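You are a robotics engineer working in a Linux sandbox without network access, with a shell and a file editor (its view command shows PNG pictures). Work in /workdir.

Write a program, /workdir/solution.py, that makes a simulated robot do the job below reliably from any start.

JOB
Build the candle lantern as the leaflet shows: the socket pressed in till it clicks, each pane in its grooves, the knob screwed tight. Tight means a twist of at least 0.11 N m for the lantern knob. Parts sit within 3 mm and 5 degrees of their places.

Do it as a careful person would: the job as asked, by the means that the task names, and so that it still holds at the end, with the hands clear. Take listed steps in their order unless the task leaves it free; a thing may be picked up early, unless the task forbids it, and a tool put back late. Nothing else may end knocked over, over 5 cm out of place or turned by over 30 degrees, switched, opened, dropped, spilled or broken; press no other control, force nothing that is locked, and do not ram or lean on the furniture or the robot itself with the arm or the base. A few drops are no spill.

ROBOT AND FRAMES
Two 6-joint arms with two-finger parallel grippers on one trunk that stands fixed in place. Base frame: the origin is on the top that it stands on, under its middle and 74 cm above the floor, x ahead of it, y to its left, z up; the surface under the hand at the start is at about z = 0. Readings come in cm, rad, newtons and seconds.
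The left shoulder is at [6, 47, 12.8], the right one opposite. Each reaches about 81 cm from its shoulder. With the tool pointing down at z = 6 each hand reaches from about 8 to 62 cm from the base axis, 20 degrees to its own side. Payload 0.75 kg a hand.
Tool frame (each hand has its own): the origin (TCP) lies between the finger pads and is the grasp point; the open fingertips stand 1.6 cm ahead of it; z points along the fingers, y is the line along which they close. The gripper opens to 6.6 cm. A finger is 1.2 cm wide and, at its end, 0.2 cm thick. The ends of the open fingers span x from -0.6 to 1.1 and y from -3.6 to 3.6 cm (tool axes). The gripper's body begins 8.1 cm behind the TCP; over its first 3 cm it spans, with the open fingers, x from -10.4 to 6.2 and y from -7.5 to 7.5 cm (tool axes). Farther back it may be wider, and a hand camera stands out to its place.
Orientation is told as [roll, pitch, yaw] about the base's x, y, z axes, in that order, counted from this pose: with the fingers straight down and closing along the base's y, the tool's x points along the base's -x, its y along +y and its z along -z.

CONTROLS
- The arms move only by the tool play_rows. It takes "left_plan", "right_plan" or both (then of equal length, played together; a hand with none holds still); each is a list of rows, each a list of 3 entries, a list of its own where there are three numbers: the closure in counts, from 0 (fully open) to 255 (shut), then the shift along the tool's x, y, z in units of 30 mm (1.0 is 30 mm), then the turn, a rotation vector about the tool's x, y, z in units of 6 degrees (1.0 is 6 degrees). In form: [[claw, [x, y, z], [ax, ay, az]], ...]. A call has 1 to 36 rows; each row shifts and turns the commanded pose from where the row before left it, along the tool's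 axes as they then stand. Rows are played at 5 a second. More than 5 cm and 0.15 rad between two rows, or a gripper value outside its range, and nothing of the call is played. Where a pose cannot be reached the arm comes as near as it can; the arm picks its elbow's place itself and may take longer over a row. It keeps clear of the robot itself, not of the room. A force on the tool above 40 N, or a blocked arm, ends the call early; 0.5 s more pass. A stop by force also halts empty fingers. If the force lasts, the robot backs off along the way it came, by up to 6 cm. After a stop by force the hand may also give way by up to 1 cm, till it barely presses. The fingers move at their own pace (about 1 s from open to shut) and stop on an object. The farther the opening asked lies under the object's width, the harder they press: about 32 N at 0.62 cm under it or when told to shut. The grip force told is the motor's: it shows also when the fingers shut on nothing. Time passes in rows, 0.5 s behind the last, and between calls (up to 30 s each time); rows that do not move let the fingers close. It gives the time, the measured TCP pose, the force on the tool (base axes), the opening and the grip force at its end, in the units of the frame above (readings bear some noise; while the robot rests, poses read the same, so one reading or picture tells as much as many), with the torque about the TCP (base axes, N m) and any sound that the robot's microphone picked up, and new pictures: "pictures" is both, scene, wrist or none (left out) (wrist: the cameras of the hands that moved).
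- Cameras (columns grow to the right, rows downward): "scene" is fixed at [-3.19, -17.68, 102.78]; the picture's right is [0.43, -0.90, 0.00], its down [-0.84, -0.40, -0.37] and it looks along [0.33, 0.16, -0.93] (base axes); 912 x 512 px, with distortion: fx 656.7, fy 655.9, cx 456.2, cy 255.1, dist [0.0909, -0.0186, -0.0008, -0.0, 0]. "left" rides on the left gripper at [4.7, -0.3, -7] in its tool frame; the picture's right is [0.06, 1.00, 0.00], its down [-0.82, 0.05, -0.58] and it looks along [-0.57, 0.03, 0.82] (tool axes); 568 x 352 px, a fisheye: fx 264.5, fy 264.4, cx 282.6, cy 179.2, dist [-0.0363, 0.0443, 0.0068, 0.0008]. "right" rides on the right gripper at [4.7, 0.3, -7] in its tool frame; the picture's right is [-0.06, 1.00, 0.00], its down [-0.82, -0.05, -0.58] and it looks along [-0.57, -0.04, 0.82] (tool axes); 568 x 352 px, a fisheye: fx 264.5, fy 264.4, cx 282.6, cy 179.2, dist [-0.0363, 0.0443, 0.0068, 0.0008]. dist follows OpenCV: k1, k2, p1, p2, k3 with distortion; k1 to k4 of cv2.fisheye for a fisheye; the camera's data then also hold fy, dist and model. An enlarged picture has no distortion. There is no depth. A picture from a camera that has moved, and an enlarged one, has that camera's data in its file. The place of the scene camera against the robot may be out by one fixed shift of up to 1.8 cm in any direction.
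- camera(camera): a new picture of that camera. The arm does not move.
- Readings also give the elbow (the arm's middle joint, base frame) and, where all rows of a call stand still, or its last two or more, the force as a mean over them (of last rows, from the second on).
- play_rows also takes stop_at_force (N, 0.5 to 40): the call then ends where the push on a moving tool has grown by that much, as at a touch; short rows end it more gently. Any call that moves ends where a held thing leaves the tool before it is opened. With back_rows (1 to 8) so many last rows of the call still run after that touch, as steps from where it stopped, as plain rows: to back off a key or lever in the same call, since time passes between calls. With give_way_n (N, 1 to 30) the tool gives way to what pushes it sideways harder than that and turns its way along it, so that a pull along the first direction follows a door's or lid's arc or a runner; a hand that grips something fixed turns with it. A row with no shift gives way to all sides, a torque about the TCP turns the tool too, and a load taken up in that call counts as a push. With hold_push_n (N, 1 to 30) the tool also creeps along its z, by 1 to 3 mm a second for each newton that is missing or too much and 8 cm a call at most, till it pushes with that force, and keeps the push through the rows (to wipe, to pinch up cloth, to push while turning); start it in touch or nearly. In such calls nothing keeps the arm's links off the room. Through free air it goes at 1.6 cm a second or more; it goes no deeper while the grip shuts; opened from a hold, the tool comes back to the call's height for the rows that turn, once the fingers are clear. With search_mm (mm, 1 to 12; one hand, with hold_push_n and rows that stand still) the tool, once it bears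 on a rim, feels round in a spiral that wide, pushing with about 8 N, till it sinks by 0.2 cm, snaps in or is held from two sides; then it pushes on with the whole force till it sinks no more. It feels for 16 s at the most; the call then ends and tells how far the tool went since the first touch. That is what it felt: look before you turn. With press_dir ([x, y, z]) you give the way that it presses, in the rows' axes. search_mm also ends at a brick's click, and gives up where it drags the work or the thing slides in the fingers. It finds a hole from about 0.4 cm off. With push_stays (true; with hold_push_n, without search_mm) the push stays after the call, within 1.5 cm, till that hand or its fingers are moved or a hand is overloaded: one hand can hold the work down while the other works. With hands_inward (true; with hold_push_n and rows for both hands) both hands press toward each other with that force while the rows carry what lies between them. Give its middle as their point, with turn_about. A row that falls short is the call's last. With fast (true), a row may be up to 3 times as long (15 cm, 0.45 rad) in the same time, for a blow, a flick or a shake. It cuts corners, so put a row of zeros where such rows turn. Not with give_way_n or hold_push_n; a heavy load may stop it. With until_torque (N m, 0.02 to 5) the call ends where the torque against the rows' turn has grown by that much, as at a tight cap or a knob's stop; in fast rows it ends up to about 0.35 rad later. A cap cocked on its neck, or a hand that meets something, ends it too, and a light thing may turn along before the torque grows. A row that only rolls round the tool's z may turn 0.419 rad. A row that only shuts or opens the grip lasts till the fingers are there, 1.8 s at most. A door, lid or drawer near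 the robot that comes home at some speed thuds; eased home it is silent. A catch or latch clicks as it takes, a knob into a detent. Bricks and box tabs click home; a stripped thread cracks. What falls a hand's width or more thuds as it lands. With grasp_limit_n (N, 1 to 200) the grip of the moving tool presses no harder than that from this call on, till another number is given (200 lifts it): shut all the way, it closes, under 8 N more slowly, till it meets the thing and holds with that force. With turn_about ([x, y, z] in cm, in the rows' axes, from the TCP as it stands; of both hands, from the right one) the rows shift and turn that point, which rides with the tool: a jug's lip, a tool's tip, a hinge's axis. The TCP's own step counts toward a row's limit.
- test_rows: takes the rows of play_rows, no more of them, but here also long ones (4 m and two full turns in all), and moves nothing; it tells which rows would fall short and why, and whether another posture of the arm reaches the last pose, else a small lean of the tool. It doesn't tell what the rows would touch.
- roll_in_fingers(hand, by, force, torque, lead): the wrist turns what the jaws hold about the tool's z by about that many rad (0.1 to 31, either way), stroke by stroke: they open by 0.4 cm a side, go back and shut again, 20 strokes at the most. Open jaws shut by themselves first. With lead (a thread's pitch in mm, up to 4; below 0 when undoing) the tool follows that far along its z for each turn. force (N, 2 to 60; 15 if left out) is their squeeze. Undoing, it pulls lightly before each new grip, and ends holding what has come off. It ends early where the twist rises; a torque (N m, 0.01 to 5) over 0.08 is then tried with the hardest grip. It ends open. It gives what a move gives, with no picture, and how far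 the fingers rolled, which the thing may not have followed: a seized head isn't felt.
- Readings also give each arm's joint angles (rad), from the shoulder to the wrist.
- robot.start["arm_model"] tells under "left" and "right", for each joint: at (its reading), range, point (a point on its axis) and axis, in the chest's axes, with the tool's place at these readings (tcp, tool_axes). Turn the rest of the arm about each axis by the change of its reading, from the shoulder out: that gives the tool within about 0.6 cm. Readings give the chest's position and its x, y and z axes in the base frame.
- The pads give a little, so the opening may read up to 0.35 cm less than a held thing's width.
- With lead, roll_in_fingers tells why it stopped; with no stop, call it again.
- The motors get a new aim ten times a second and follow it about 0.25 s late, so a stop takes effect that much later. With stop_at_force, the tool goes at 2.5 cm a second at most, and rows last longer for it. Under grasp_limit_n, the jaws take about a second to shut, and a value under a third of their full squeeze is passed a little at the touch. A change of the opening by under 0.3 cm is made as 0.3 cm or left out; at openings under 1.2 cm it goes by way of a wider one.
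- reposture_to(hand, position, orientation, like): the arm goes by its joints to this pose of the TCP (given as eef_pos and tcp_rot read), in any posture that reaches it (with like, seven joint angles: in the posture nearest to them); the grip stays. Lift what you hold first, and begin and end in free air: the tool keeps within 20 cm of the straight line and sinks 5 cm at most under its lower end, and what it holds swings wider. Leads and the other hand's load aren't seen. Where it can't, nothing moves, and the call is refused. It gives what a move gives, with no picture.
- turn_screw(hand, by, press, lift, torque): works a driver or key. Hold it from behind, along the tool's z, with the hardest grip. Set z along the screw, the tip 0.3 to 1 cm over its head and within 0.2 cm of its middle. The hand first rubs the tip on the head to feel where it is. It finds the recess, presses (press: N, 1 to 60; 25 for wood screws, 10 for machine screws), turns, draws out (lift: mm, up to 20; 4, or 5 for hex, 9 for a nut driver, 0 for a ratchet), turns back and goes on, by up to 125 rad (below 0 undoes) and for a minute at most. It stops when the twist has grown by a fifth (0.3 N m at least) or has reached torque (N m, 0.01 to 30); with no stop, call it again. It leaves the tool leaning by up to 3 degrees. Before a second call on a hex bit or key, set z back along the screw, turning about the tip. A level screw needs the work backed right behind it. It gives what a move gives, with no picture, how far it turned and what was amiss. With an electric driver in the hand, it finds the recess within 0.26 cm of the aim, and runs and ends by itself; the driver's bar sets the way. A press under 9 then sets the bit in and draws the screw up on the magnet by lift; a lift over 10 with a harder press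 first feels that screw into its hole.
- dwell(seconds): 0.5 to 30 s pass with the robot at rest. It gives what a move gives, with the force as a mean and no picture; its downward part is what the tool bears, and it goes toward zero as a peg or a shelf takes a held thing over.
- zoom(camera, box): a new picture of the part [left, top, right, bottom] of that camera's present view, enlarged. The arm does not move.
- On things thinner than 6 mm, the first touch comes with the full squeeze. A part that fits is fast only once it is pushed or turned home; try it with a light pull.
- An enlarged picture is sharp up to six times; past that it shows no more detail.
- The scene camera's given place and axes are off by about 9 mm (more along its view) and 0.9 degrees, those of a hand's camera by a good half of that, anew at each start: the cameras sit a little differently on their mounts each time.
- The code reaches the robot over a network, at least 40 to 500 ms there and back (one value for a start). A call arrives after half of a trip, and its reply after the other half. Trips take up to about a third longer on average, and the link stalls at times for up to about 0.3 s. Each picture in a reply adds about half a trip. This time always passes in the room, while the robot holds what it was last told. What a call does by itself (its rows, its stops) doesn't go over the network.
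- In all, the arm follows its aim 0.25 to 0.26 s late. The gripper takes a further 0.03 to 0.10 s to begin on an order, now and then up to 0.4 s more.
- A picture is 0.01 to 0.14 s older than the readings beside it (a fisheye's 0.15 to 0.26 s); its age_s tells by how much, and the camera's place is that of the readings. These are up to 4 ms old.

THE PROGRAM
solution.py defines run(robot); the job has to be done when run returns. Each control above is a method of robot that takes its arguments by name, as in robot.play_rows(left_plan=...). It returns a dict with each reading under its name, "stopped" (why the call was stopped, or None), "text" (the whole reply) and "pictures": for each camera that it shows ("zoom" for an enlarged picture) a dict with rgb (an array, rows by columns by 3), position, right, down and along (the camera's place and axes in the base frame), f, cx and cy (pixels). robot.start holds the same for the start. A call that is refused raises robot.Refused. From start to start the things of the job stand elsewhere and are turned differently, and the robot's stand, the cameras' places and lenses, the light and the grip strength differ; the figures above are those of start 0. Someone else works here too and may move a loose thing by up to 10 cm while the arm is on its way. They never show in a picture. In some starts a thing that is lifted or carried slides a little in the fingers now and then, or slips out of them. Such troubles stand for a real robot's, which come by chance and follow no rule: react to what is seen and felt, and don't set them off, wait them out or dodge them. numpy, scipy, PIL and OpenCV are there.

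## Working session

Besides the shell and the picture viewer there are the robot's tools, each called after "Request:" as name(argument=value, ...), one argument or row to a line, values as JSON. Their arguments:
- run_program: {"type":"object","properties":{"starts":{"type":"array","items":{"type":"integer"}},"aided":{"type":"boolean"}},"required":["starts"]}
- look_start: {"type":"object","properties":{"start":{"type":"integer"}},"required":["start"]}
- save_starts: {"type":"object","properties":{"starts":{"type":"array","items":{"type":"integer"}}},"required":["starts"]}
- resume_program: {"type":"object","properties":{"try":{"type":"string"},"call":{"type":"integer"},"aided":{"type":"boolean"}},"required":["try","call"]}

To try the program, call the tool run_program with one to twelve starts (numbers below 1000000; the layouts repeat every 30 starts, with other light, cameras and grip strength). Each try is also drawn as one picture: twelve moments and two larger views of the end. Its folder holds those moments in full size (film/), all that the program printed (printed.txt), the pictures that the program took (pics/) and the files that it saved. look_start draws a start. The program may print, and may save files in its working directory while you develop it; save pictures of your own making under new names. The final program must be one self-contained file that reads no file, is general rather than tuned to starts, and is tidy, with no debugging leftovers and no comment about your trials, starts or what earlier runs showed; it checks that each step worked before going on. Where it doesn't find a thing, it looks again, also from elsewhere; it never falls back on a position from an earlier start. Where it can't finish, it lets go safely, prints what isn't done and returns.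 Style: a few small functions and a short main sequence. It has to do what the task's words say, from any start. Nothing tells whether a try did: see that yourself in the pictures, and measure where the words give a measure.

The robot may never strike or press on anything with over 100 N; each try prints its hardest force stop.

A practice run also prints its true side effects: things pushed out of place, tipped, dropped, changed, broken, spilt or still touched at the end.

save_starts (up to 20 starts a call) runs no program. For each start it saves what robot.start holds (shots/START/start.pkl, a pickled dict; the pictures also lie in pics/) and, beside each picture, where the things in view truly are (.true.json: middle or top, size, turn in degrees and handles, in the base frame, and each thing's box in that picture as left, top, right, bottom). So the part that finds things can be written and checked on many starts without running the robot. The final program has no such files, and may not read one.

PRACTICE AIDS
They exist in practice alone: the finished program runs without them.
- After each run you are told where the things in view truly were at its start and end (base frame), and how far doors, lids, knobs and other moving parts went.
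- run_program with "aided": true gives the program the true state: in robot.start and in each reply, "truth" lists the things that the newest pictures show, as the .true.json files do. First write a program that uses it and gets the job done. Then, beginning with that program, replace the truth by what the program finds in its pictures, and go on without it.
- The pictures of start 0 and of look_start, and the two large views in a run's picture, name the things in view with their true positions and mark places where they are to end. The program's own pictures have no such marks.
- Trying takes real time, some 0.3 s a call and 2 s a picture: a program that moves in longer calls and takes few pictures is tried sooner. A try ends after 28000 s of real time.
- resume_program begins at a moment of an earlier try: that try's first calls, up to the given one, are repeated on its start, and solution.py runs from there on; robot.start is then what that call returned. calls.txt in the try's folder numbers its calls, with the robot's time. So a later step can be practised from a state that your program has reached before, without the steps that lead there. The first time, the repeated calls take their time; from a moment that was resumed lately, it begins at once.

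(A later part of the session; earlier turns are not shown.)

Request:
run_program(
  starts=[136,137,138,139,140,141,142,143,144,145,146,147],
)

```text
start 136: the program ran to its end; ended at 1492 s after 796 calls; force stops 0; side effects: none; picture: runs/061_start136/film.png
truly, at the start (base frame, cm): lantern base middle [34.8, -7.1, 1.1], turned -34.0 degrees; votive candle middle [22.9, -2.3, 2.9], turned 150.0 degrees; grooved post middle [25.5, 33.9, 5.5], turned 90.0 degrees; amber pane middle [38.5, 33.8, 4.4], turned 0.0 degrees; grooved post middle [25.5, 29.3, 5.5], turned 90.0 degrees; amber pane middle [38.5, 29.4, 4.4], turned 0.0 degrees; grooved post middle [25.5, 24.7, 5.5], turned 90.0 degrees; amber pane middle [38.5, 24.8, 4.4], turned 0.0 degrees; grooved post middle [25.5, 20.1, 5.5], turned 90.0 degrees; amber pane middle [38.5, 20.0, 4.4], turned 0.0 degrees; crown frame middle [31.0, -25.3, 0.9], turned -18.0 degrees; lantern roof middle [22.2, -40.3, 3.4], turned 2.0 degrees; copper cowl middle [44.4, -26.4, 0.8], turned 69.0 degrees; candle socket middle [31.0, 9.4, 1.3], turned -83.0 degrees; lantern knob middle [54.7, -34.7, 1.2], turned 169.0 degrees; lantern leaflet middle [61.5, -9.6, 13.3], turned -87.0 degrees
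truly, at the end (base frame, cm): lantern base middle [13.0, 17.5, 1.1], turned -34.0 degrees; votive candle middle [13.0, 17.5, 4.3], turned -124.0 degrees; grooved post middle [18.6, 18.5, 6.0], turned 146.0 degrees; amber pane middle [16.4, 15.2, 6.1], turned -124.0 degrees; grooved post middle [12.0, 23.0, 6.0], turned -124.0 degrees; amber pane middle [15.3, 20.8, 6.1], turned -34.0 degrees; grooved post middle [7.5, 16.4, 6.0], turned -34.0 degrees; amber pane middle [9.7, 19.7, 6.1], turned -125.0 degrees; grooved post middle [14.1, 11.9, 6.0], turned 56.0 degrees; amber pane middle [10.8, 14.2, 6.1], turned -34.0 degrees; crown frame middle [13.0, 17.4, 11.1], turned -34.0 degrees; lantern roof middle [13.0, 17.4, 14.7], turned -35.0 degrees; copper cowl middle [13.0, 17.4, 16.5], turned 53.0 degrees; candle socket middle [13.0, 17.5, 2.3], turned -161.0 degrees; lantern knob middle [13.0, 17.4, 18.4], turned -175.0 degrees; pouring pan middle [26.5, 59.0, 1.1], turned -90.0 degrees
socket: the socket is not where it was
crown: a part slipped from the fingers
knob: the knob is not where it was
The lantern is built.

start 137: the program ran to its end; ended at 1597 s after 780 calls; force stops 0; side effects: none; picture: runs/061_start137/film.png
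truly, at the start (base frame, cm): lantern base middle [20.0, -11.1, 1.1], turned -61.0 degrees; votive candle middle [39.5, -20.0, 2.9], turned 20.0 degrees; grooved post middle [25.5, 23.9, 5.5], turned 90.0 degrees; amber pane middle [38.5, 23.8, 4.4], turned 0.0 degrees; grooved post middle [25.5, 19.3, 5.5], turned 90.0 degrees; amber pane middle [38.5, 19.4, 4.4], turned 0.0 degrees; grooved post middle [25.5, 14.7, 5.5], turned 90.0 degrees; amber pane middle [38.5, 14.8, 4.4], turned 0.0 degrees; grooved post middle [25.5, 10.1, 5.5], turned 90.0 degrees; amber pane middle [38.5, 10.0, 4.4], turned 0.0 degrees; crown frame middle [18.8, -29.3, 0.9], turned -129.0 degrees; lantern roof middle [45.9, -53.2, 3.4], turned 96.0 degrees; copper cowl middle [43.0, -5.1, 0.8], turned -59.0 degrees; candle socket middle [34.1, -0.6, 1.3], turned -99.0 degrees; lantern knob middle [31.9, -10.6, 1.2], turned -146.0 degrees; lantern leaflet middle [58.5, -18.5, 13.3], turned -90.0 degrees
truly, at the end (base frame, cm): lantern base middle [13.6, 18.1, 1.1], turned 147.0 degrees; votive candle middle [13.7, 18.1, 4.3], turned 137.0 degrees; grooved post middle [8.1, 17.0, 6.0], turned -34.0 degrees; amber pane middle [10.3, 20.4, 6.1], turned -123.0 degrees; grooved post middle [14.8, 12.6, 6.0], turned 57.0 degrees; amber pane middle [11.5, 14.8, 6.1], turned -33.0 degrees; grooved post middle [19.2, 19.3, 6.0], turned 147.0 degrees; amber pane middle [17.0, 15.9, 6.1], turned -123.0 degrees; grooved post middle [12.5, 23.7, 6.0], turned -123.0 degrees; amber pane middle [15.9, 21.5, 6.1], turned -33.0 degrees; crown frame middle [13.7, 18.1, 11.1], turned -123.0 degrees; lantern roof middle [13.7, 18.2, 14.7], turned -124.0 degrees; copper cowl middle [13.7, 18.1, 16.5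], turned 26.0 degrees; candle socket middle [13.6, 18.1, 2.3], turned -118.0 degrees; lantern knob middle [13.7, 18.2, 18.4], turned -180.0 degrees; pouring pan middle [26.5, 49.0, 1.1], turned -90.0 degrees
base: the base is not where it was
candle: the candle does not go in
crown: a part slipped from the fingers
The lantern is built.

start 138: the program ran to its end; ended at 1540 s after 791 calls; force stops 0; side effects: none; picture: runs/061_start138/film.png
truly, at the start (base frame, cm): lantern base middle [25.9, 5.9, 1.1], turned -96.0 degrees; votive candle middle [41.1, -4.2, 2.9], turned 178.0 degrees; grooved post middle [25.5, 33.9, 5.5], turned 90.0 degrees; amber pane middle [38.5, 33.8, 4.4], turned 0.0 degrees; grooved post middle [25.5, 29.3, 5.5], turned 90.0 degrees; amber pane middle [38.5, 29.4, 4.4], turned 0.0 degrees; grooved post middle [25.5, 24.7, 5.5], turned 90.0 degrees; amber pane middle [38.5, 24.8, 4.4], turned 0.0 degrees; grooved post middle [25.5, 20.1, 5.5], turned 90.0 degrees; amber pane middle [38.5, 20.0, 4.4], turned 0.0 degrees; crown frame middle [13.6, -15.1, 0.9], turned 77.0 degrees; lantern roof middle [28.8, -34.0, 3.4], turned -113.0 degrees; copper cowl middle [40.9, -40.5, 0.8], turned 55.0 degrees; candle socket middle [40.6, 2.9, 1.3], turned 167.0 degrees; lantern knob middle [37.2, -13.4, 1.2], turned 141.0 degrees; lantern leaflet middle [58.7, 3.4, 13.3], turned -90.0 degrees
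truly, at the end (base frame, cm): lantern base middle [12.4, 16.9, 1.1], turned -124.0 degrees; votive candle middle [12.4, 16.8, 4.3], turned 116.0 degrees; grooved post middle [17.9, 17.9, 6.0], turned 146.0 degrees; amber pane middle [15.7, 14.6, 6.1], turned -124.0 degrees; grooved post middle [11.3, 22.4, 6.0], turned -124.0 degrees; amber pane middle [14.6, 20.2, 6.1], turned -35.0 degrees; grooved post middle [6.8, 15.8, 6.0], turned -34.0 degrees; amber pane middle [9.1, 19.1, 6.1], turned -125.0 degrees; grooved post middle [13.4, 11.3, 6.0], turned 56.0 degrees; crown frame middle [12.4, 16.8, 11.1], turned 55.0 degrees; lantern roof middle [12.4, 16.8, 14.7], turned -125.0 degrees; copper cowl middle [12.4, 16.8, 16.5], turned 109.0 degrees; candle socket middle [12.4, 16.9, 2.3], turned -166.0 degrees; lantern knob middle [12.4, 16.8, 18.4], turned 123.0 degrees; pouring pan middle [26.5, 59.0, 1.1], turned -90.0 degrees; wick bridge middle [34.5, 59.0, 0.8], turned -90.0 degrees
roof: a part slipped from the fingers
cowl: the cowl is not where it was
The lantern is built.

start 139: the program ran to its end; ended at 1528 s after 772 calls; force stops 0; side effects: none; picture: runs/061_start139/film.png
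truly, at the start (base frame, cm): lantern base middle [27.4, 6.4, 1.1], turned -64.0 degrees; votive candle middle [37.5, -20.7, 2.9], turned -52.0 degrees; grooved post middle [25.5, 33.9, 5.5], turned 90.0 degrees; amber pane middle [38.5, 33.8, 4.4], turned 0.0 degrees; grooved post middle [25.5, 29.3, 5.5], turned 90.0 degrees; amber pane middle [38.5, 29.4, 4.4], turned 0.0 degrees; grooved post middle [25.5, 24.7, 5.5], turned 90.0 degrees; amber pane middle [38.5, 24.8, 4.4], turned 0.0 degrees; grooved post middle [25.5, 20.1, 5.5], turned 90.0 degrees; amber pane middle [38.5, 20.0, 4.4], turned 0.0 degrees; crown frame middle [19.8, -18.3, 0.9], turned 148.0 degrees; lantern roof middle [24.0, -38.1, 3.4], turned -51.0 degrees; copper cowl middle [57.4, -31.3, 0.8], turned 21.0 degrees; candle socket middle [41.3, -0.6, 1.3], turned -79.0 degrees; lantern knob middle [41.8, -27.8, 1.2], turned 21.0 degrees; lantern leaflet middle [61.1, -2.1, 13.3], turned -85.0 degrees
truly, at the end (base frame, cm): lantern base middle [13.2, 18.2, 1.1], turned -124.0 degrees; votive candle middle [13.2, 18.2, 4.3], turned 67.0 degrees; grooved post middle [18.8, 19.3, 6.0], turned 147.0 degrees; amber pane middle [16.5, 15.9, 6.1], turned -124.0 degrees; grooved post middle [12.1, 23.8, 6.0], turned -124.0 degrees; amber pane middle [15.5, 21.5, 6.1], turned -34.0 degrees; grooved post middle [7.7, 17.1, 6.0], turned -34.0 degrees; amber pane middle [9.9, 20.5, 6.1], turned -124.0 degrees; crown frame middle [13.2, 18.2, 11.1], turned 146.0 degrees; lantern roof middle [13.3, 18.2, 14.7], turned 56.0 degrees; copper cowl middle [13.3, 18.2, 16.5], turned 47.0 degrees; candle socket middle [13.2, 18.2, 2.3], turned -49.0 degrees; lantern knob middle [13.3, 18.2, 18.4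], turned 13.0 degrees; pouring pan middle [26.5, 59.0, 1.1], turned -90.0 degrees; wick bridge middle [34.5, 59.0, 0.8], turned -90.0 degrees; thumb nut middle [42.0, 61.0, 0.8], turned -90.0 degrees
candle: the candle does not go in
crown: a part slipped from the fingers
The lantern is built.

start 140: the program ran to its end; ended at 1302 s after 759 calls; force stops 0; side effects: none; picture: runs/061_start140/film.png
truly, at the start (base frame, cm): lantern base middle [25.2, -12.0, 1.1], turned 102.0 degrees; votive candle middle [41.0, -2.8, 2.9], turned 157.0 degrees; grooved post middle [25.5, 28.9, 5.5], turned 90.0 degrees; amber pane middle [38.5, 28.8, 4.4], turned 0.0 degrees; grooved post middle [25.5, 24.3, 5.5], turned 90.0 degrees; amber pane middle [38.5, 24.4, 4.4], turned 0.0 degrees; grooved post middle [25.5, 19.7, 5.5], turned 90.0 degrees; amber pane middle [38.5, 19.8, 4.4], turned 0.0 degrees; grooved post middle [25.5, 15.1, 5.5], turned 90.0 degrees; amber pane middle [38.5, 15.0, 4.4], turned 0.0 degrees; crown frame middle [27.6, -28.1, 0.9], turned -102.0 degrees; lantern roof middle [30.0, -50.5, 3.4], turned 79.0 degrees; copper cowl middle [40.6, 6.3, 0.8], turned 174.0 degrees; candle socket middle [59.4, 22.1, 1.3], turned 16.0 degrees; lantern knob middle [44.8, -31.7, 1.2], turned -41.0 degrees; lantern leaflet middle [60.1, -7.8, 13.3], turned -96.0 degrees
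truly, at the end (base frame, cm): lantern base middle [12.4, 16.7, 1.1], turned 57.0 degrees; votive candle middle [12.5, 16.6, 4.3], turned 95.0 degrees; grooved post middle [13.7, 11.1, 6.0], turned 57.0 degrees; amber pane middle [10.3, 13.3, 6.1], turned -33.0 degrees; grooved post middle [18.0, 17.8, 6.0], turned 147.0 degrees; amber pane middle [15.8, 14.5, 6.1], turned -123.0 degrees; grooved post middle [11.2, 22.2, 6.0], turned -123.0 degrees; amber pane middle [14.6, 20.0, 6.1], turned -33.0 degrees; grooved post middle [6.9, 15.5, 6.0], turned -33.0 degrees; amber pane middle [9.1, 18.8, 6.1], turned -123.0 degrees; crown frame middle [12.4, 16.6, 11.1], turned 147.0 degrees; lantern roof middle [12.4, 16.6, 14.7], turned 57.0 degrees; copper cowl middle [12.4, 16.7, 16.5], turned 140.0 degrees; candle socket middle [12.4, 16.7, 2.3], turned -62.0 degrees; lantern knob middle [12.4, 16.6, 18.4], turned -19.0 degrees; pouring pan middle [26.5, 54.0, 1.1], turned -90.0 degrees
socket: the socket is not where it was
crown: the crown does not go in
The lantern is built.

start 141: the program ran to its end; ended at 1489 s after 847 calls; force stops 0; side effects: none; picture: runs/061_start141/film.png
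truly, at the start (base frame, cm): lantern base middle [19.7, -14.5, 1.1], turned -51.0 degrees; votive candle middle [33.7, -5.5, 2.9], turned 100.0 degrees; grooved post middle [25.5, 23.9, 5.5], turned 90.0 degrees; amber pane middle [38.5, 23.8, 4.4], turned 0.0 degrees; grooved post middle [25.5, 19.3, 5.5], turned 90.0 degrees; amber pane middle [38.5, 19.4, 4.4], turned 0.0 degrees; grooved post middle [25.5, 14.7, 5.5], turned 90.0 degrees; amber pane middle [38.5, 14.8, 4.4], turned 0.0 degrees; grooved post middle [25.5, 10.1, 5.5], turned 90.0 degrees; amber pane middle [38.5, 10.0, 4.4], turned 0.0 degrees; crown frame middle [50.5, -45.6, 0.9], turned -117.0 degrees; lantern roof middle [31.1, -38.8, 3.4], turned 67.0 degrees; copper cowl middle [37.3, -25.8, 0.8], turned 156.0 degrees; candle socket middle [16.7, 28.7, 1.3], turned 102.0 degrees; lantern knob middle [20.0, -41.4, 1.2], turned -102.0 degrees; lantern leaflet middle [58.4, -13.0, 13.3], turned -90.0 degrees
truly, at the end (base frame, cm): lantern base middle [6.7, 20.1, 1.1], turned 46.0 degrees; grooved post middle [1.0, 20.0, 6.0], turned -44.0 degrees; grooved post middle [6.8, 14.4, 6.0], turned 46.0 degrees; amber pane middle [3.9, 17.2, 6.1], turned -44.0 degrees; grooved post middle [12.3, 20.2, 6.0], turned 136.0 degrees; amber pane middle [9.5, 17.2, 6.1], turned -134.0 degrees; crown frame middle [6.6, 20.0, 11.1], turned -44.0 degrees; lantern roof middle [6.6, 20.0, 14.7], turned 45.0 degrees; copper cowl middle [6.6, 20.0, 16.5], turned -173.0 degrees; lantern knob middle [6.6, 20.0, 18.4], turned -67.0 degrees; pouring pan middle [26.5, 49.0, 1.1], turned -90.0 degrees; wick bridge middle [34.5, 49.0, 0.8], turned -90.0 degrees; thumb nut middle [42.0, 58.0, 0.8], turned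 -90.0 degrees; thumb nut middle [42.0, 51.0, 0.8], turned -90.0 degrees; mould base middle [30.5, 77.0, 7.6], turned -90.0 degrees; mould leaflet middle [58.3, 77.0, 13.3], turned -90.0 degrees
roof: the roof is not where it was
roof: the roof does not go in
knob: a part slipped from the fingers
The lantern is built.

start 142: the program ran to its end; ended at 1245 s after 709 calls; force stops 0; side effects: none; picture: runs/061_start142/film.png
truly, at the start (base frame, cm): lantern base middle [16.3, -25.6, 1.1], turned -142.0 degrees; votive candle middle [13.7, 11.2, 2.9], turned 83.0 degrees; grooved post middle [20.5, 18.9, 5.5], turned 90.0 degrees; amber pane middle [33.5, 18.8, 4.4], turned 0.0 degrees; grooved post middle [20.5, 14.3, 5.5], turned 90.0 degrees; amber pane middle [33.5, 14.4, 4.4], turned 0.0 degrees; grooved post middle [20.5, 9.7, 5.5], turned 90.0 degrees; amber pane middle [33.5, 9.8, 4.4], turned 0.0 degrees; grooved post middle [20.5, 5.1, 5.5], turned 90.0 degrees; amber pane middle [33.5, 5.0, 4.4], turned 0.0 degrees; crown frame middle [34.9, -34.3, 0.9], turned 67.0 degrees; lantern roof middle [23.9, -52.4, 3.4], turned -108.0 degrees; copper cowl middle [31.2, -13.6, 0.8], turned -28.0 degrees; candle socket middle [7.6, 17.8, 1.3], turned 24.0 degrees; lantern knob middle [35.7, -51.1, 1.2], turned -128.0 degrees; lantern leaflet middle [56.3, -16.8, 13.3], turned -85.0 degrees
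truly, at the end (base frame, cm): lantern base middle [42.4, 33.7, 1.1], turned -68.0 degrees; votive candle middle [42.5, 33.6, 4.3], turned 76.0 degrees; grooved post middle [44.6, 38.9, 6.0], turned -158.0 degrees; amber pane middle [46.2, 35.1, 6.1], turned -68.0 degrees; grooved post middle [37.2, 35.9, 6.0], turned -68.0 degrees; amber pane middle [41.0, 37.4, 6.1], turned 21.0 degrees; grooved post middle [40.2, 28.4, 6.0], turned 22.0 degrees; amber pane middle [38.7, 32.2, 6.1], turned -69.0 degrees; grooved post middle [47.7, 31.4, 6.0], turned 112.0 degrees; amber pane middle [43.9, 29.9, 6.1], turned 22.0 degrees; crown frame middle [42.5, 33.7, 11.1], turned 22.0 degrees; lantern roof middle [42.5, 33.6, 14.7], turned 111.0 degrees; copper cowl middle [42.5, 33.7, 16.5], turned 44.0 degrees; candle socket middle [42.4, 33.6, 2.3], turned 92.0 degrees; lantern knob middle [42.5, 33.6, 18.4], turned 15.0 degrees; thumb nut middle [37.0, 53.0, 0.8], turned -90.0 degrees
The lantern is built.

start 143: the program ran to its end; ended at 1199 s after 736 calls; force stops 0; side effects: none; picture: runs/061_start143/film.png
truly, at the start (base frame, cm): lantern base middle [31.2, 7.5, 1.1], turned -41.0 degrees; votive candle middle [12.4, 19.5, 2.9], turned -91.0 degrees; grooved post middle [25.5, 38.9, 5.5], turned 90.0 degrees; amber pane middle [38.5, 38.8, 4.4], turned 0.0 degrees; grooved post middle [25.5, 34.3, 5.5], turned 90.0 degrees; amber pane middle [38.5, 34.4, 4.4], turned 0.0 degrees; grooved post middle [25.5, 29.7, 5.5], turned 90.0 degrees; amber pane middle [38.5, 29.8, 4.4], turned 0.0 degrees; grooved post middle [25.5, 25.1, 5.5], turned 90.0 degrees; amber pane middle [38.5, 25.0, 4.4], turned 0.0 degrees; crown frame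 middle [28.6, -11.4, 0.9], turned 63.0 degrees; lantern roof middle [23.3, -27.6, 3.4], turned -84.0 degrees; copper cowl middle [34.2, -37.2, 0.8], turned 101.0 degrees; candle socket middle [16.8, 6.4, 1.3], turned -11.0 degrees; lantern knob middle [42.2, -19.9, 1.2], turned 157.0 degrees; lantern leaflet middle [57.2, -4.3, 13.3], turned -94.0 degrees
truly, at the end (base frame, cm): lantern base middle [6.5, 20.3, 1.1], turned -43.0 degrees; votive candle middle [6.5, 20.3, 4.3], turned -100.0 degrees; grooved post middle [12.1, 20.5, 6.0], turned 138.0 degrees; amber pane middle [9.4, 17.5, 6.1], turned -133.0 degrees; amber pane middle [9.2, 23.2, 6.1], turned -43.0 degrees; grooved post middle [0.8, 20.0, 6.0], turned -43.0 degrees; amber pane middle [3.5, 23.0, 6.1], turned -133.0 degrees; grooved post middle [6.7, 14.6, 6.0], turned 47.0 degrees; amber pane middle [3.7, 17.3, 6.1], turned -43.0 degrees; crown frame middle [6.5, 20.2, 11.1], turned 47.0 degrees; lantern roof middle [6.5, 20.2, 14.7], turned -43.0 degrees; copper cowl middle [6.4, 20.2, 16.5], turned 149.0 degrees; candle socket middle [6.5, 20.3, 2.3], turned -23.0 degrees; lantern knob middle [6.5, 20.2, 18.4], turned 29.0 degrees; pouring pan middle [26.5, 64.0, 1.1], turned -90.0 degrees; wick bridge middle [34.5, 64.0, 0.8], turned -90.0 degrees
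crown: a part slipped from the fingers
roof: a part slipped from the fingers
The lantern is built.

start 144: the program ran to its end; ended at 1310 s after 793 calls; force stops 0; side effects: none; picture: runs/061_start144/film.png
truly, at the start (base frame, cm): lantern base middle [27.9, 1.7, 1.1], turned 173.0 degrees; votive candle middle [34.7, 13.6, 2.9], turned 22.0 degrees; grooved post middle [25.5, 33.9, 5.5], turned 90.0 degrees; amber pane middle [38.5, 33.8, 4.4], turned 0.0 degrees; grooved post middle [25.5, 29.3, 5.5], turned 90.0 degrees; amber pane middle [38.5, 29.4, 4.4], turned 0.0 degrees; grooved post middle [25.5, 24.7, 5.5], turned 90.0 degrees; amber pane middle [38.5, 24.8, 4.4], turned 0.0 degrees; grooved post middle [25.5, 20.1, 5.5], turned 90.0 degrees; amber pane middle [38.5, 20.0, 4.4], turned 0.0 degrees; crown frame middle [33.2, -16.3, 0.9], turned 170.0 degrees; lantern roof middle [46.2, -36.5, 3.4], turned -98.0 degrees; copper cowl middle [19.2, -41.6, 0.8], turned 162.0 degrees; candle socket middle [30.7, 39.3, 1.3], turned -69.0 degrees; lantern knob middle [13.7, -19.0, 1.2], turned 106.0 degrees; lantern leaflet middle [59.2, 0.8, 13.3], turned -101.0 degrees
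truly, at the end (base frame, cm): lantern base middle [13.2, 18.6, 1.1], turned 146.0 degrees; votive candle middle [13.2, 18.6, 4.3], turned 94.0 degrees; grooved post middle [18.7, 19.7, 6.0], turned 147.0 degrees; amber pane middle [16.5, 16.3, 6.1], turned -124.0 degrees; grooved post middle [12.1, 24.2, 6.0], turned -124.0 degrees; amber pane middle [15.4, 21.9, 6.1], turned -35.0 degrees; grooved post middle [7.6, 17.5, 6.0], turned -34.0 degrees; amber pane middle [9.8, 20.9, 6.1], turned -124.0 degrees; grooved post middle [14.3, 13.0, 6.0], turned 56.0 degrees; amber pane middle [10.9, 15.3, 6.1], turned -34.0 degrees; crown frame middle [13.2, 18.6, 11.1], turned -124.0 degrees; lantern roof middle [13.2, 18.6, 14.7], turned -125.0 degrees; copper cowl middle [13.2, 18.7, 16.5], turned 167.0 degrees; candle socket middle [13.2, 18.6, 2.3], turned -147.0 degrees; lantern knob middle [13.2, 18.6, 18.4], turned 54.0 degrees; pouring pan middle [26.5, 59.0, 1.1], turned -90.0 degrees
candle: the candle does not go in
crown: the crown does not go in
The lantern is built.

start 145: the program ran to its end; ended at 1643 s after 798 calls; force stops 0; side effects: none; picture: runs/061_start145/film.png
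truly, at the start (base frame, cm): lantern base middle [26.1, -12.3, 1.1], turned 5.0 degrees; votive candle middle [42.3, 14.6, 2.9], turned -19.0 degrees; grooved post middle [20.5, 18.9, 5.5], turned 90.0 degrees; amber pane middle [33.5, 18.8, 4.4], turned 0.0 degrees; grooved post middle [20.5, 14.3, 5.5], turned 90.0 degrees; amber pane middle [33.5, 14.4, 4.4], turned 0.0 degrees; grooved post middle [20.5, 9.7, 5.5], turned 90.0 degrees; amber pane middle [33.5, 9.8, 4.4], turned 0.0 degrees; grooved post middle [20.5, 5.1, 5.5], turned 90.0 degrees; amber pane middle [33.5, 5.0, 4.4], turned 0.0 degrees; crown frame middle [3.3, -19.7, 0.9], turned -155.0 degrees; lantern roof middle [29.7, -45.7, 3.4], turned -135.0 degrees; copper cowl middle [24.6, -24.7, 0.8], turned -100.0 degrees; candle socket middle [11.8, 24.1, 1.3], turned -46.0 degrees; lantern knob middle [49.2, -44.4, 1.2], turned -140.0 degrees; lantern leaflet middle [53.0, -13.7, 13.3], turned -87.0 degrees
truly, at the end (base frame, cm): lantern base middle [1.4, 21.2, 1.1], turned 125.0 degrees; amber pane middle [4.8, 23.4, 6.1], turned -56.0 degrees; grooved post middle [-4.1, 22.2, 6.0], turned -56.0 degrees; grooved post middle [0.4, 15.6, 6.0], turned 35.0 degrees; amber pane middle [-1.8, 18.8, 6.1], turned -56.0 degrees; grooved post middle [7.0, 20.1, 6.0], turned 125.0 degrees; amber pane middle [3.7, 17.8, 6.1], turned -146.0 degrees; crown frame middle [1.5, 21.1, 11.1], turned 124.0 degrees; lantern roof middle [1.5, 21.1, 14.7], turned -56.0 degrees; copper cowl middle [1.5, 21.1, 16.5], turned -77.0 degrees; candle socket middle [1.4, 21.2, 2.3], turned -72.0 degrees; lantern knob middle [1.5, 21.1, 18.4], turned -72.0 degrees; thumb nut middle [37.0, 53.0, 0.8], turned -90.0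 degrees; pouring pan middle [21.5, 44.0, 1.1], turned -90.0 degrees; wick bridge middle [29.5, 44.0, 0.8], turned -90.0 degrees; thumb nut middle [37.0, 46.0, 0.8], turned -90.0 degrees
crown: the crown is not where it was
cowl: a part slipped from the fingers
The lantern is built.

start 146: the program ran to its end; ended at 1491 s after 818 calls; force stops 0; side effects: none; picture: runs/061_start146/film.png
truly, at the start (base frame, cm): lantern base middle [34.2, 2.9, 1.1], turned -21.0 degrees; votive candle middle [12.8, 31.1, 2.9], turned -134.0 degrees; grooved post middle [25.5, 33.9, 5.5], turned 90.0 degrees; amber pane middle [38.5, 33.8, 4.4], turned 0.0 degrees; grooved post middle [25.5, 29.3, 5.5], turned 90.0 degrees; amber pane middle [38.5, 29.4, 4.4], turned 0.0 degrees; grooved post middle [25.5, 24.7, 5.5], turned 90.0 degrees; amber pane middle [38.5, 24.8, 4.4], turned 0.0 degrees; grooved post middle [25.5, 20.1, 5.5], turned 90.0 degrees; amber pane middle [38.5, 20.0, 4.4], turned 0.0 degrees; crown frame middle [27.2, -19.6, 0.9], turned -162.0 degrees; lantern roof middle [21.1, -40.5, 3.4], turned -59.0 degrees; copper cowl middle [39.1, -25.0, 0.8], turned -109.0 degrees; candle socket middle [17.7, -4.3, 1.3], turned 15.0 degrees; lantern knob middle [42.5, -32.1, 1.2], turned -5.0 degrees; lantern leaflet middle [60.7, -9.1, 13.3], turned -92.0 degrees
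truly, at the end (base frame, cm): lantern base middle [13.0, 17.4, 1.1], turned -124.0 degrees; votive candle middle [13.0, 17.4, 4.3], turned -63.0 degrees; grooved post middle [14.1, 11.9, 6.0], turned 57.0 degrees; amber pane middle [10.7, 14.1, 6.1], turned -34.0 degrees; grooved post middle [18.5, 18.5, 6.0], turned 147.0 degrees; amber pane middle [16.3, 15.2, 6.1], turned -124.0 degrees; grooved post middle [11.9, 23.0, 6.0], turned -124.0 degrees; amber pane middle [15.2, 20.7, 6.1], turned -35.0 degrees; grooved post middle [7.4, 16.3, 6.0], turned -34.0 degrees; amber pane middle [9.7, 19.7, 6.1], turned -125.0 degrees; crown frame middle [13.0, 17.4, 11.1], turned -124.0 degrees; lantern roof middle [13.0, 17.4, 14.7], turned -35.0 degrees; copper cowl middle [12.9, 17.4, 16.5], turned -84.0 degrees; candle socket middle [13.0, 17.4, 2.3], turned 13.0 degrees; lantern knob middle [13.0, 17.4, 18.4], turned 4.0 degrees; pouring pan middle [26.5, 59.0, 1.1], turned -90.0 degrees
post 3: the post 3 does not go in
pane 1: the pane 1 does not go in
pane 4: the pane 4 does not go in
roof: the roof does not go in
roof: the roof does not go in
The lantern is built.

start 147: the program ran to its end; ended at 1211 s after 691 calls; force stops 0; side effects: none; picture: runs/061_start147/film.png
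truly, at the start (base frame, cm): lantern base middle [34.3, 8.4, 1.1], turned -79.0 degrees; votive candle middle [29.7, 41.0, 2.9], turned -133.0 degrees; grooved post middle [25.5, 33.9, 5.5], turned 90.0 degrees; amber pane middle [38.5, 33.8, 4.4], turned 0.0 degrees; grooved post middle [25.5, 29.3, 5.5], turned 90.0 degrees; amber pane middle [38.5, 29.4, 4.4], turned 0.0 degrees; grooved post middle [25.5, 24.7, 5.5], turned 90.0 degrees; amber pane middle [38.5, 24.8, 4.4], turned 0.0 degrees; grooved post middle [25.5, 20.1, 5.5], turned 90.0 degrees; amber pane middle [38.5, 20.0, 4.4], turned 0.0 degrees; crown frame middle [13.3, -23.1, 0.9], turned 119.0 degrees; lantern roof middle [43.7, -41.9, 3.4], turned -127.0 degrees; copper cowl middle [28.8, -8.6, 0.8], turned 160.0 degrees; candle socket middle [19.8, 13.7, 1.3], turned -21.0 degrees; lantern knob middle [25.1, -15.2, 1.2], turned 123.0 degrees; wick bridge middle [34.5, 59.0, 0.8], turned -90.0 degrees
truly, at the end (base frame, cm): lantern base middle [8.1, 19.8, 1.1], turned -134.0 degrees; grooved post middle [8.2, 14.1, 6.0], turned 46.0 degrees; amber pane middle [5.3, 16.9, 6.1], turned -44.0 degrees; grooved post middle [13.7, 19.9, 6.0], turned 137.0 degrees; amber pane middle [11.0, 17.0, 6.1], turned -134.0 degrees; grooved post middle [8.0, 25.5, 6.0], turned -134.0 degrees; amber pane middle [10.8, 22.7, 6.1], turned -44.0 degrees; grooved post middle [2.4, 19.7, 6.0], turned -43.0 degrees; amber pane middle [5.2, 22.6, 6.1], turned -134.0 degrees; crown frame middle [8.1, 19.8, 11.1], turned 136.0 degrees; lantern roof middle [8.2, 19.8, 14.7], turned -134.0 degrees; copper cowl middle [8.1, 19.8, 16.5], turned 171.0 degrees; candle socket middle [8.1, 19.8, 2.3], turned -15.0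 degrees; lantern knob middle [8.2, 19.8, 18.4], turned 110.0 degrees; pouring pan middle [26.5, 59.0, 1.1], turned -90.0 degrees; wick bridge middle [34.5, 59.0, 0.8], turned -90.0 degrees
The lantern is built.
```

```bash
cd /workdir && python tmp/sum.py 061 | cut -c1-400 | head -80; grep -n "if name in PANES else" lantern.py; wc -l lantern.py
```

```text
136 |sock |cand |baseR |base |sock !!@109 where it was |sock snap |cand |crowR !!@382 from the fingers |crowR |crow flat |roofR |roof flat |cowlR |cowl |knobR !!@518 where it was |knobR |knob s1.9 T2.5(9,17,17) flat 796 1492 END real 1942 cpu 84
137 |base !!@60 where it was |base |sock snap |candR |cand MISS@144(1.87,0.05) !!@145 not go in |crowR |crow !!@398 from the fingers |crow flat |roofR |roof 0.15 flat |cowlR |cowl |knobR |knob s2.2 T2.5(15,17,21) flat 780 1597 END real 2031 cpu 82
138 |base |sock snap |candR |cand |pane3 L0.35 PINCH3 |crowR |crow flat |roofR |roof !!@435 from the fingers |roof flat |cowlR !!@472 where it was |cowlR |cowl |knobR |knob s2.1 T2.4(6,18,22) flat 791 1540 END real 2082 cpu 85
139 |base |sock |sock snap |candR |cand MISS@146(1.90,0.11) !!@147 not go in |crowR !!@378 from the fingers |crowR |crow flat |roofR |roof flat |cowlR |cowl |knobR |knob s1.9 T2.9(19,17,25) flat 772 1528 END real 1961 cpu 84
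140 |baseR |base |sock !!@85 where it was |sock |sock snap |candR |cand |crowR |crow MISS@410(0.63,0.40) !!@411 not go in flat |roofR |roof flat |cowl |knobR |knob s1.9 T2.9(14,18,24) flat 759 1302 END real 1826 cpu 87
141 |baseR |base |sock snap |candR |cand 0.20 |crowR |crow flat |roofR |roof !!@451 where it was |roof MISS@478(0.30,0.34) !!@479 not go in flat |cowlR |cowl |knobR |knob !!@562 from the fingers |knob s2.1 T2.5(15,18,22) flat 847 1488 END real 2004 cpu 88
142 |baseR |base |sock snap |cand |crowR |crow flat |roofR |roof flat |cowlR |cowl |knobR |knob s1.9 T2.7(16,18,21) flat 709 1245 END real 1701 cpu 82
143 |cand |base |sock snap |cand |pane1 0.49 |crowR |crow !!@350 from the fingers |crow flat |roofR !!@391 from the fingers |roofR |roof flat |cowlR |cowl |knobR |knob s2.1 T2.3(14,17,20) flat 736 1199 END real 1711 cpu 81
144 |base |sock snap |cand MISS@115(1.90,0.03) !!@116 not go in |crowR |crow MISS@401(1.25,0.15) !!@402 not go in flat |roofR |roof 0.14 flat |cowlR |cowl |knobR |knob s2.1 T2.6(16,20,23) flat 793 1310 END real 1770 cpu 85
145 |sock |crowR !!@73 where it was |crowR |baseR |base |sock snap |cand |crowR |crow flat |roofR |roof flat |cowlR |cowl !!@497 from the fingers |cowl |knobR |knob s2.1 T2.3(11,17,22) flat 798 1643 END real 2115 cpu 85
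146 |base |sock snap |cand |post3 MISS@182(1.02,0.34) !!@183 not go in |pane1 MISS@249(7.80,0.12) regrip !!@256 not go in |pane4 MISS@362(7.66,0.08) regrip !!@369 not go in |crowR |crow flat |roofR |roof MISS@459(1.19,0.39) !!@460 not go in MISS@477(0.40,0.31) !!@478 not go in flat |cowlR |cowl |knobR |knob s1.9 T2.9(18,18,23) flat 818 1491 END real 2003 cpu 97
147 |base |sock snap |cand |crowR |crow 0.22 flat |roofR |roof flat |cowlR |cowl |knobR |knob s2.1 T2.5(15,19,22) flat 691 1210 END real 1738 cpu 81
795:        depth, leans = (z, (0, -0.1)) if name in PANES else (1, (0, -0.15, -0.3, -0.45, -0.6, 0.15, 0.3))
812:        side, height = (4.6, 10) if name in PANES else (0, 11 if part.sides == 4 else 6)
1053:            self.regrip(arm, name) if name in PANES else self.put_back(arm)
1079:        arm.move(raised(home, -0.15 if name in PANES else -0.5), 0.6, trust=0)
1080:        return arm.T[2, 3] - home[2, 3] < (0.6 if name in PANES else 0.45 if name == "socket" else 0.3) and holds(arm, name)
1224 lantern.py
```

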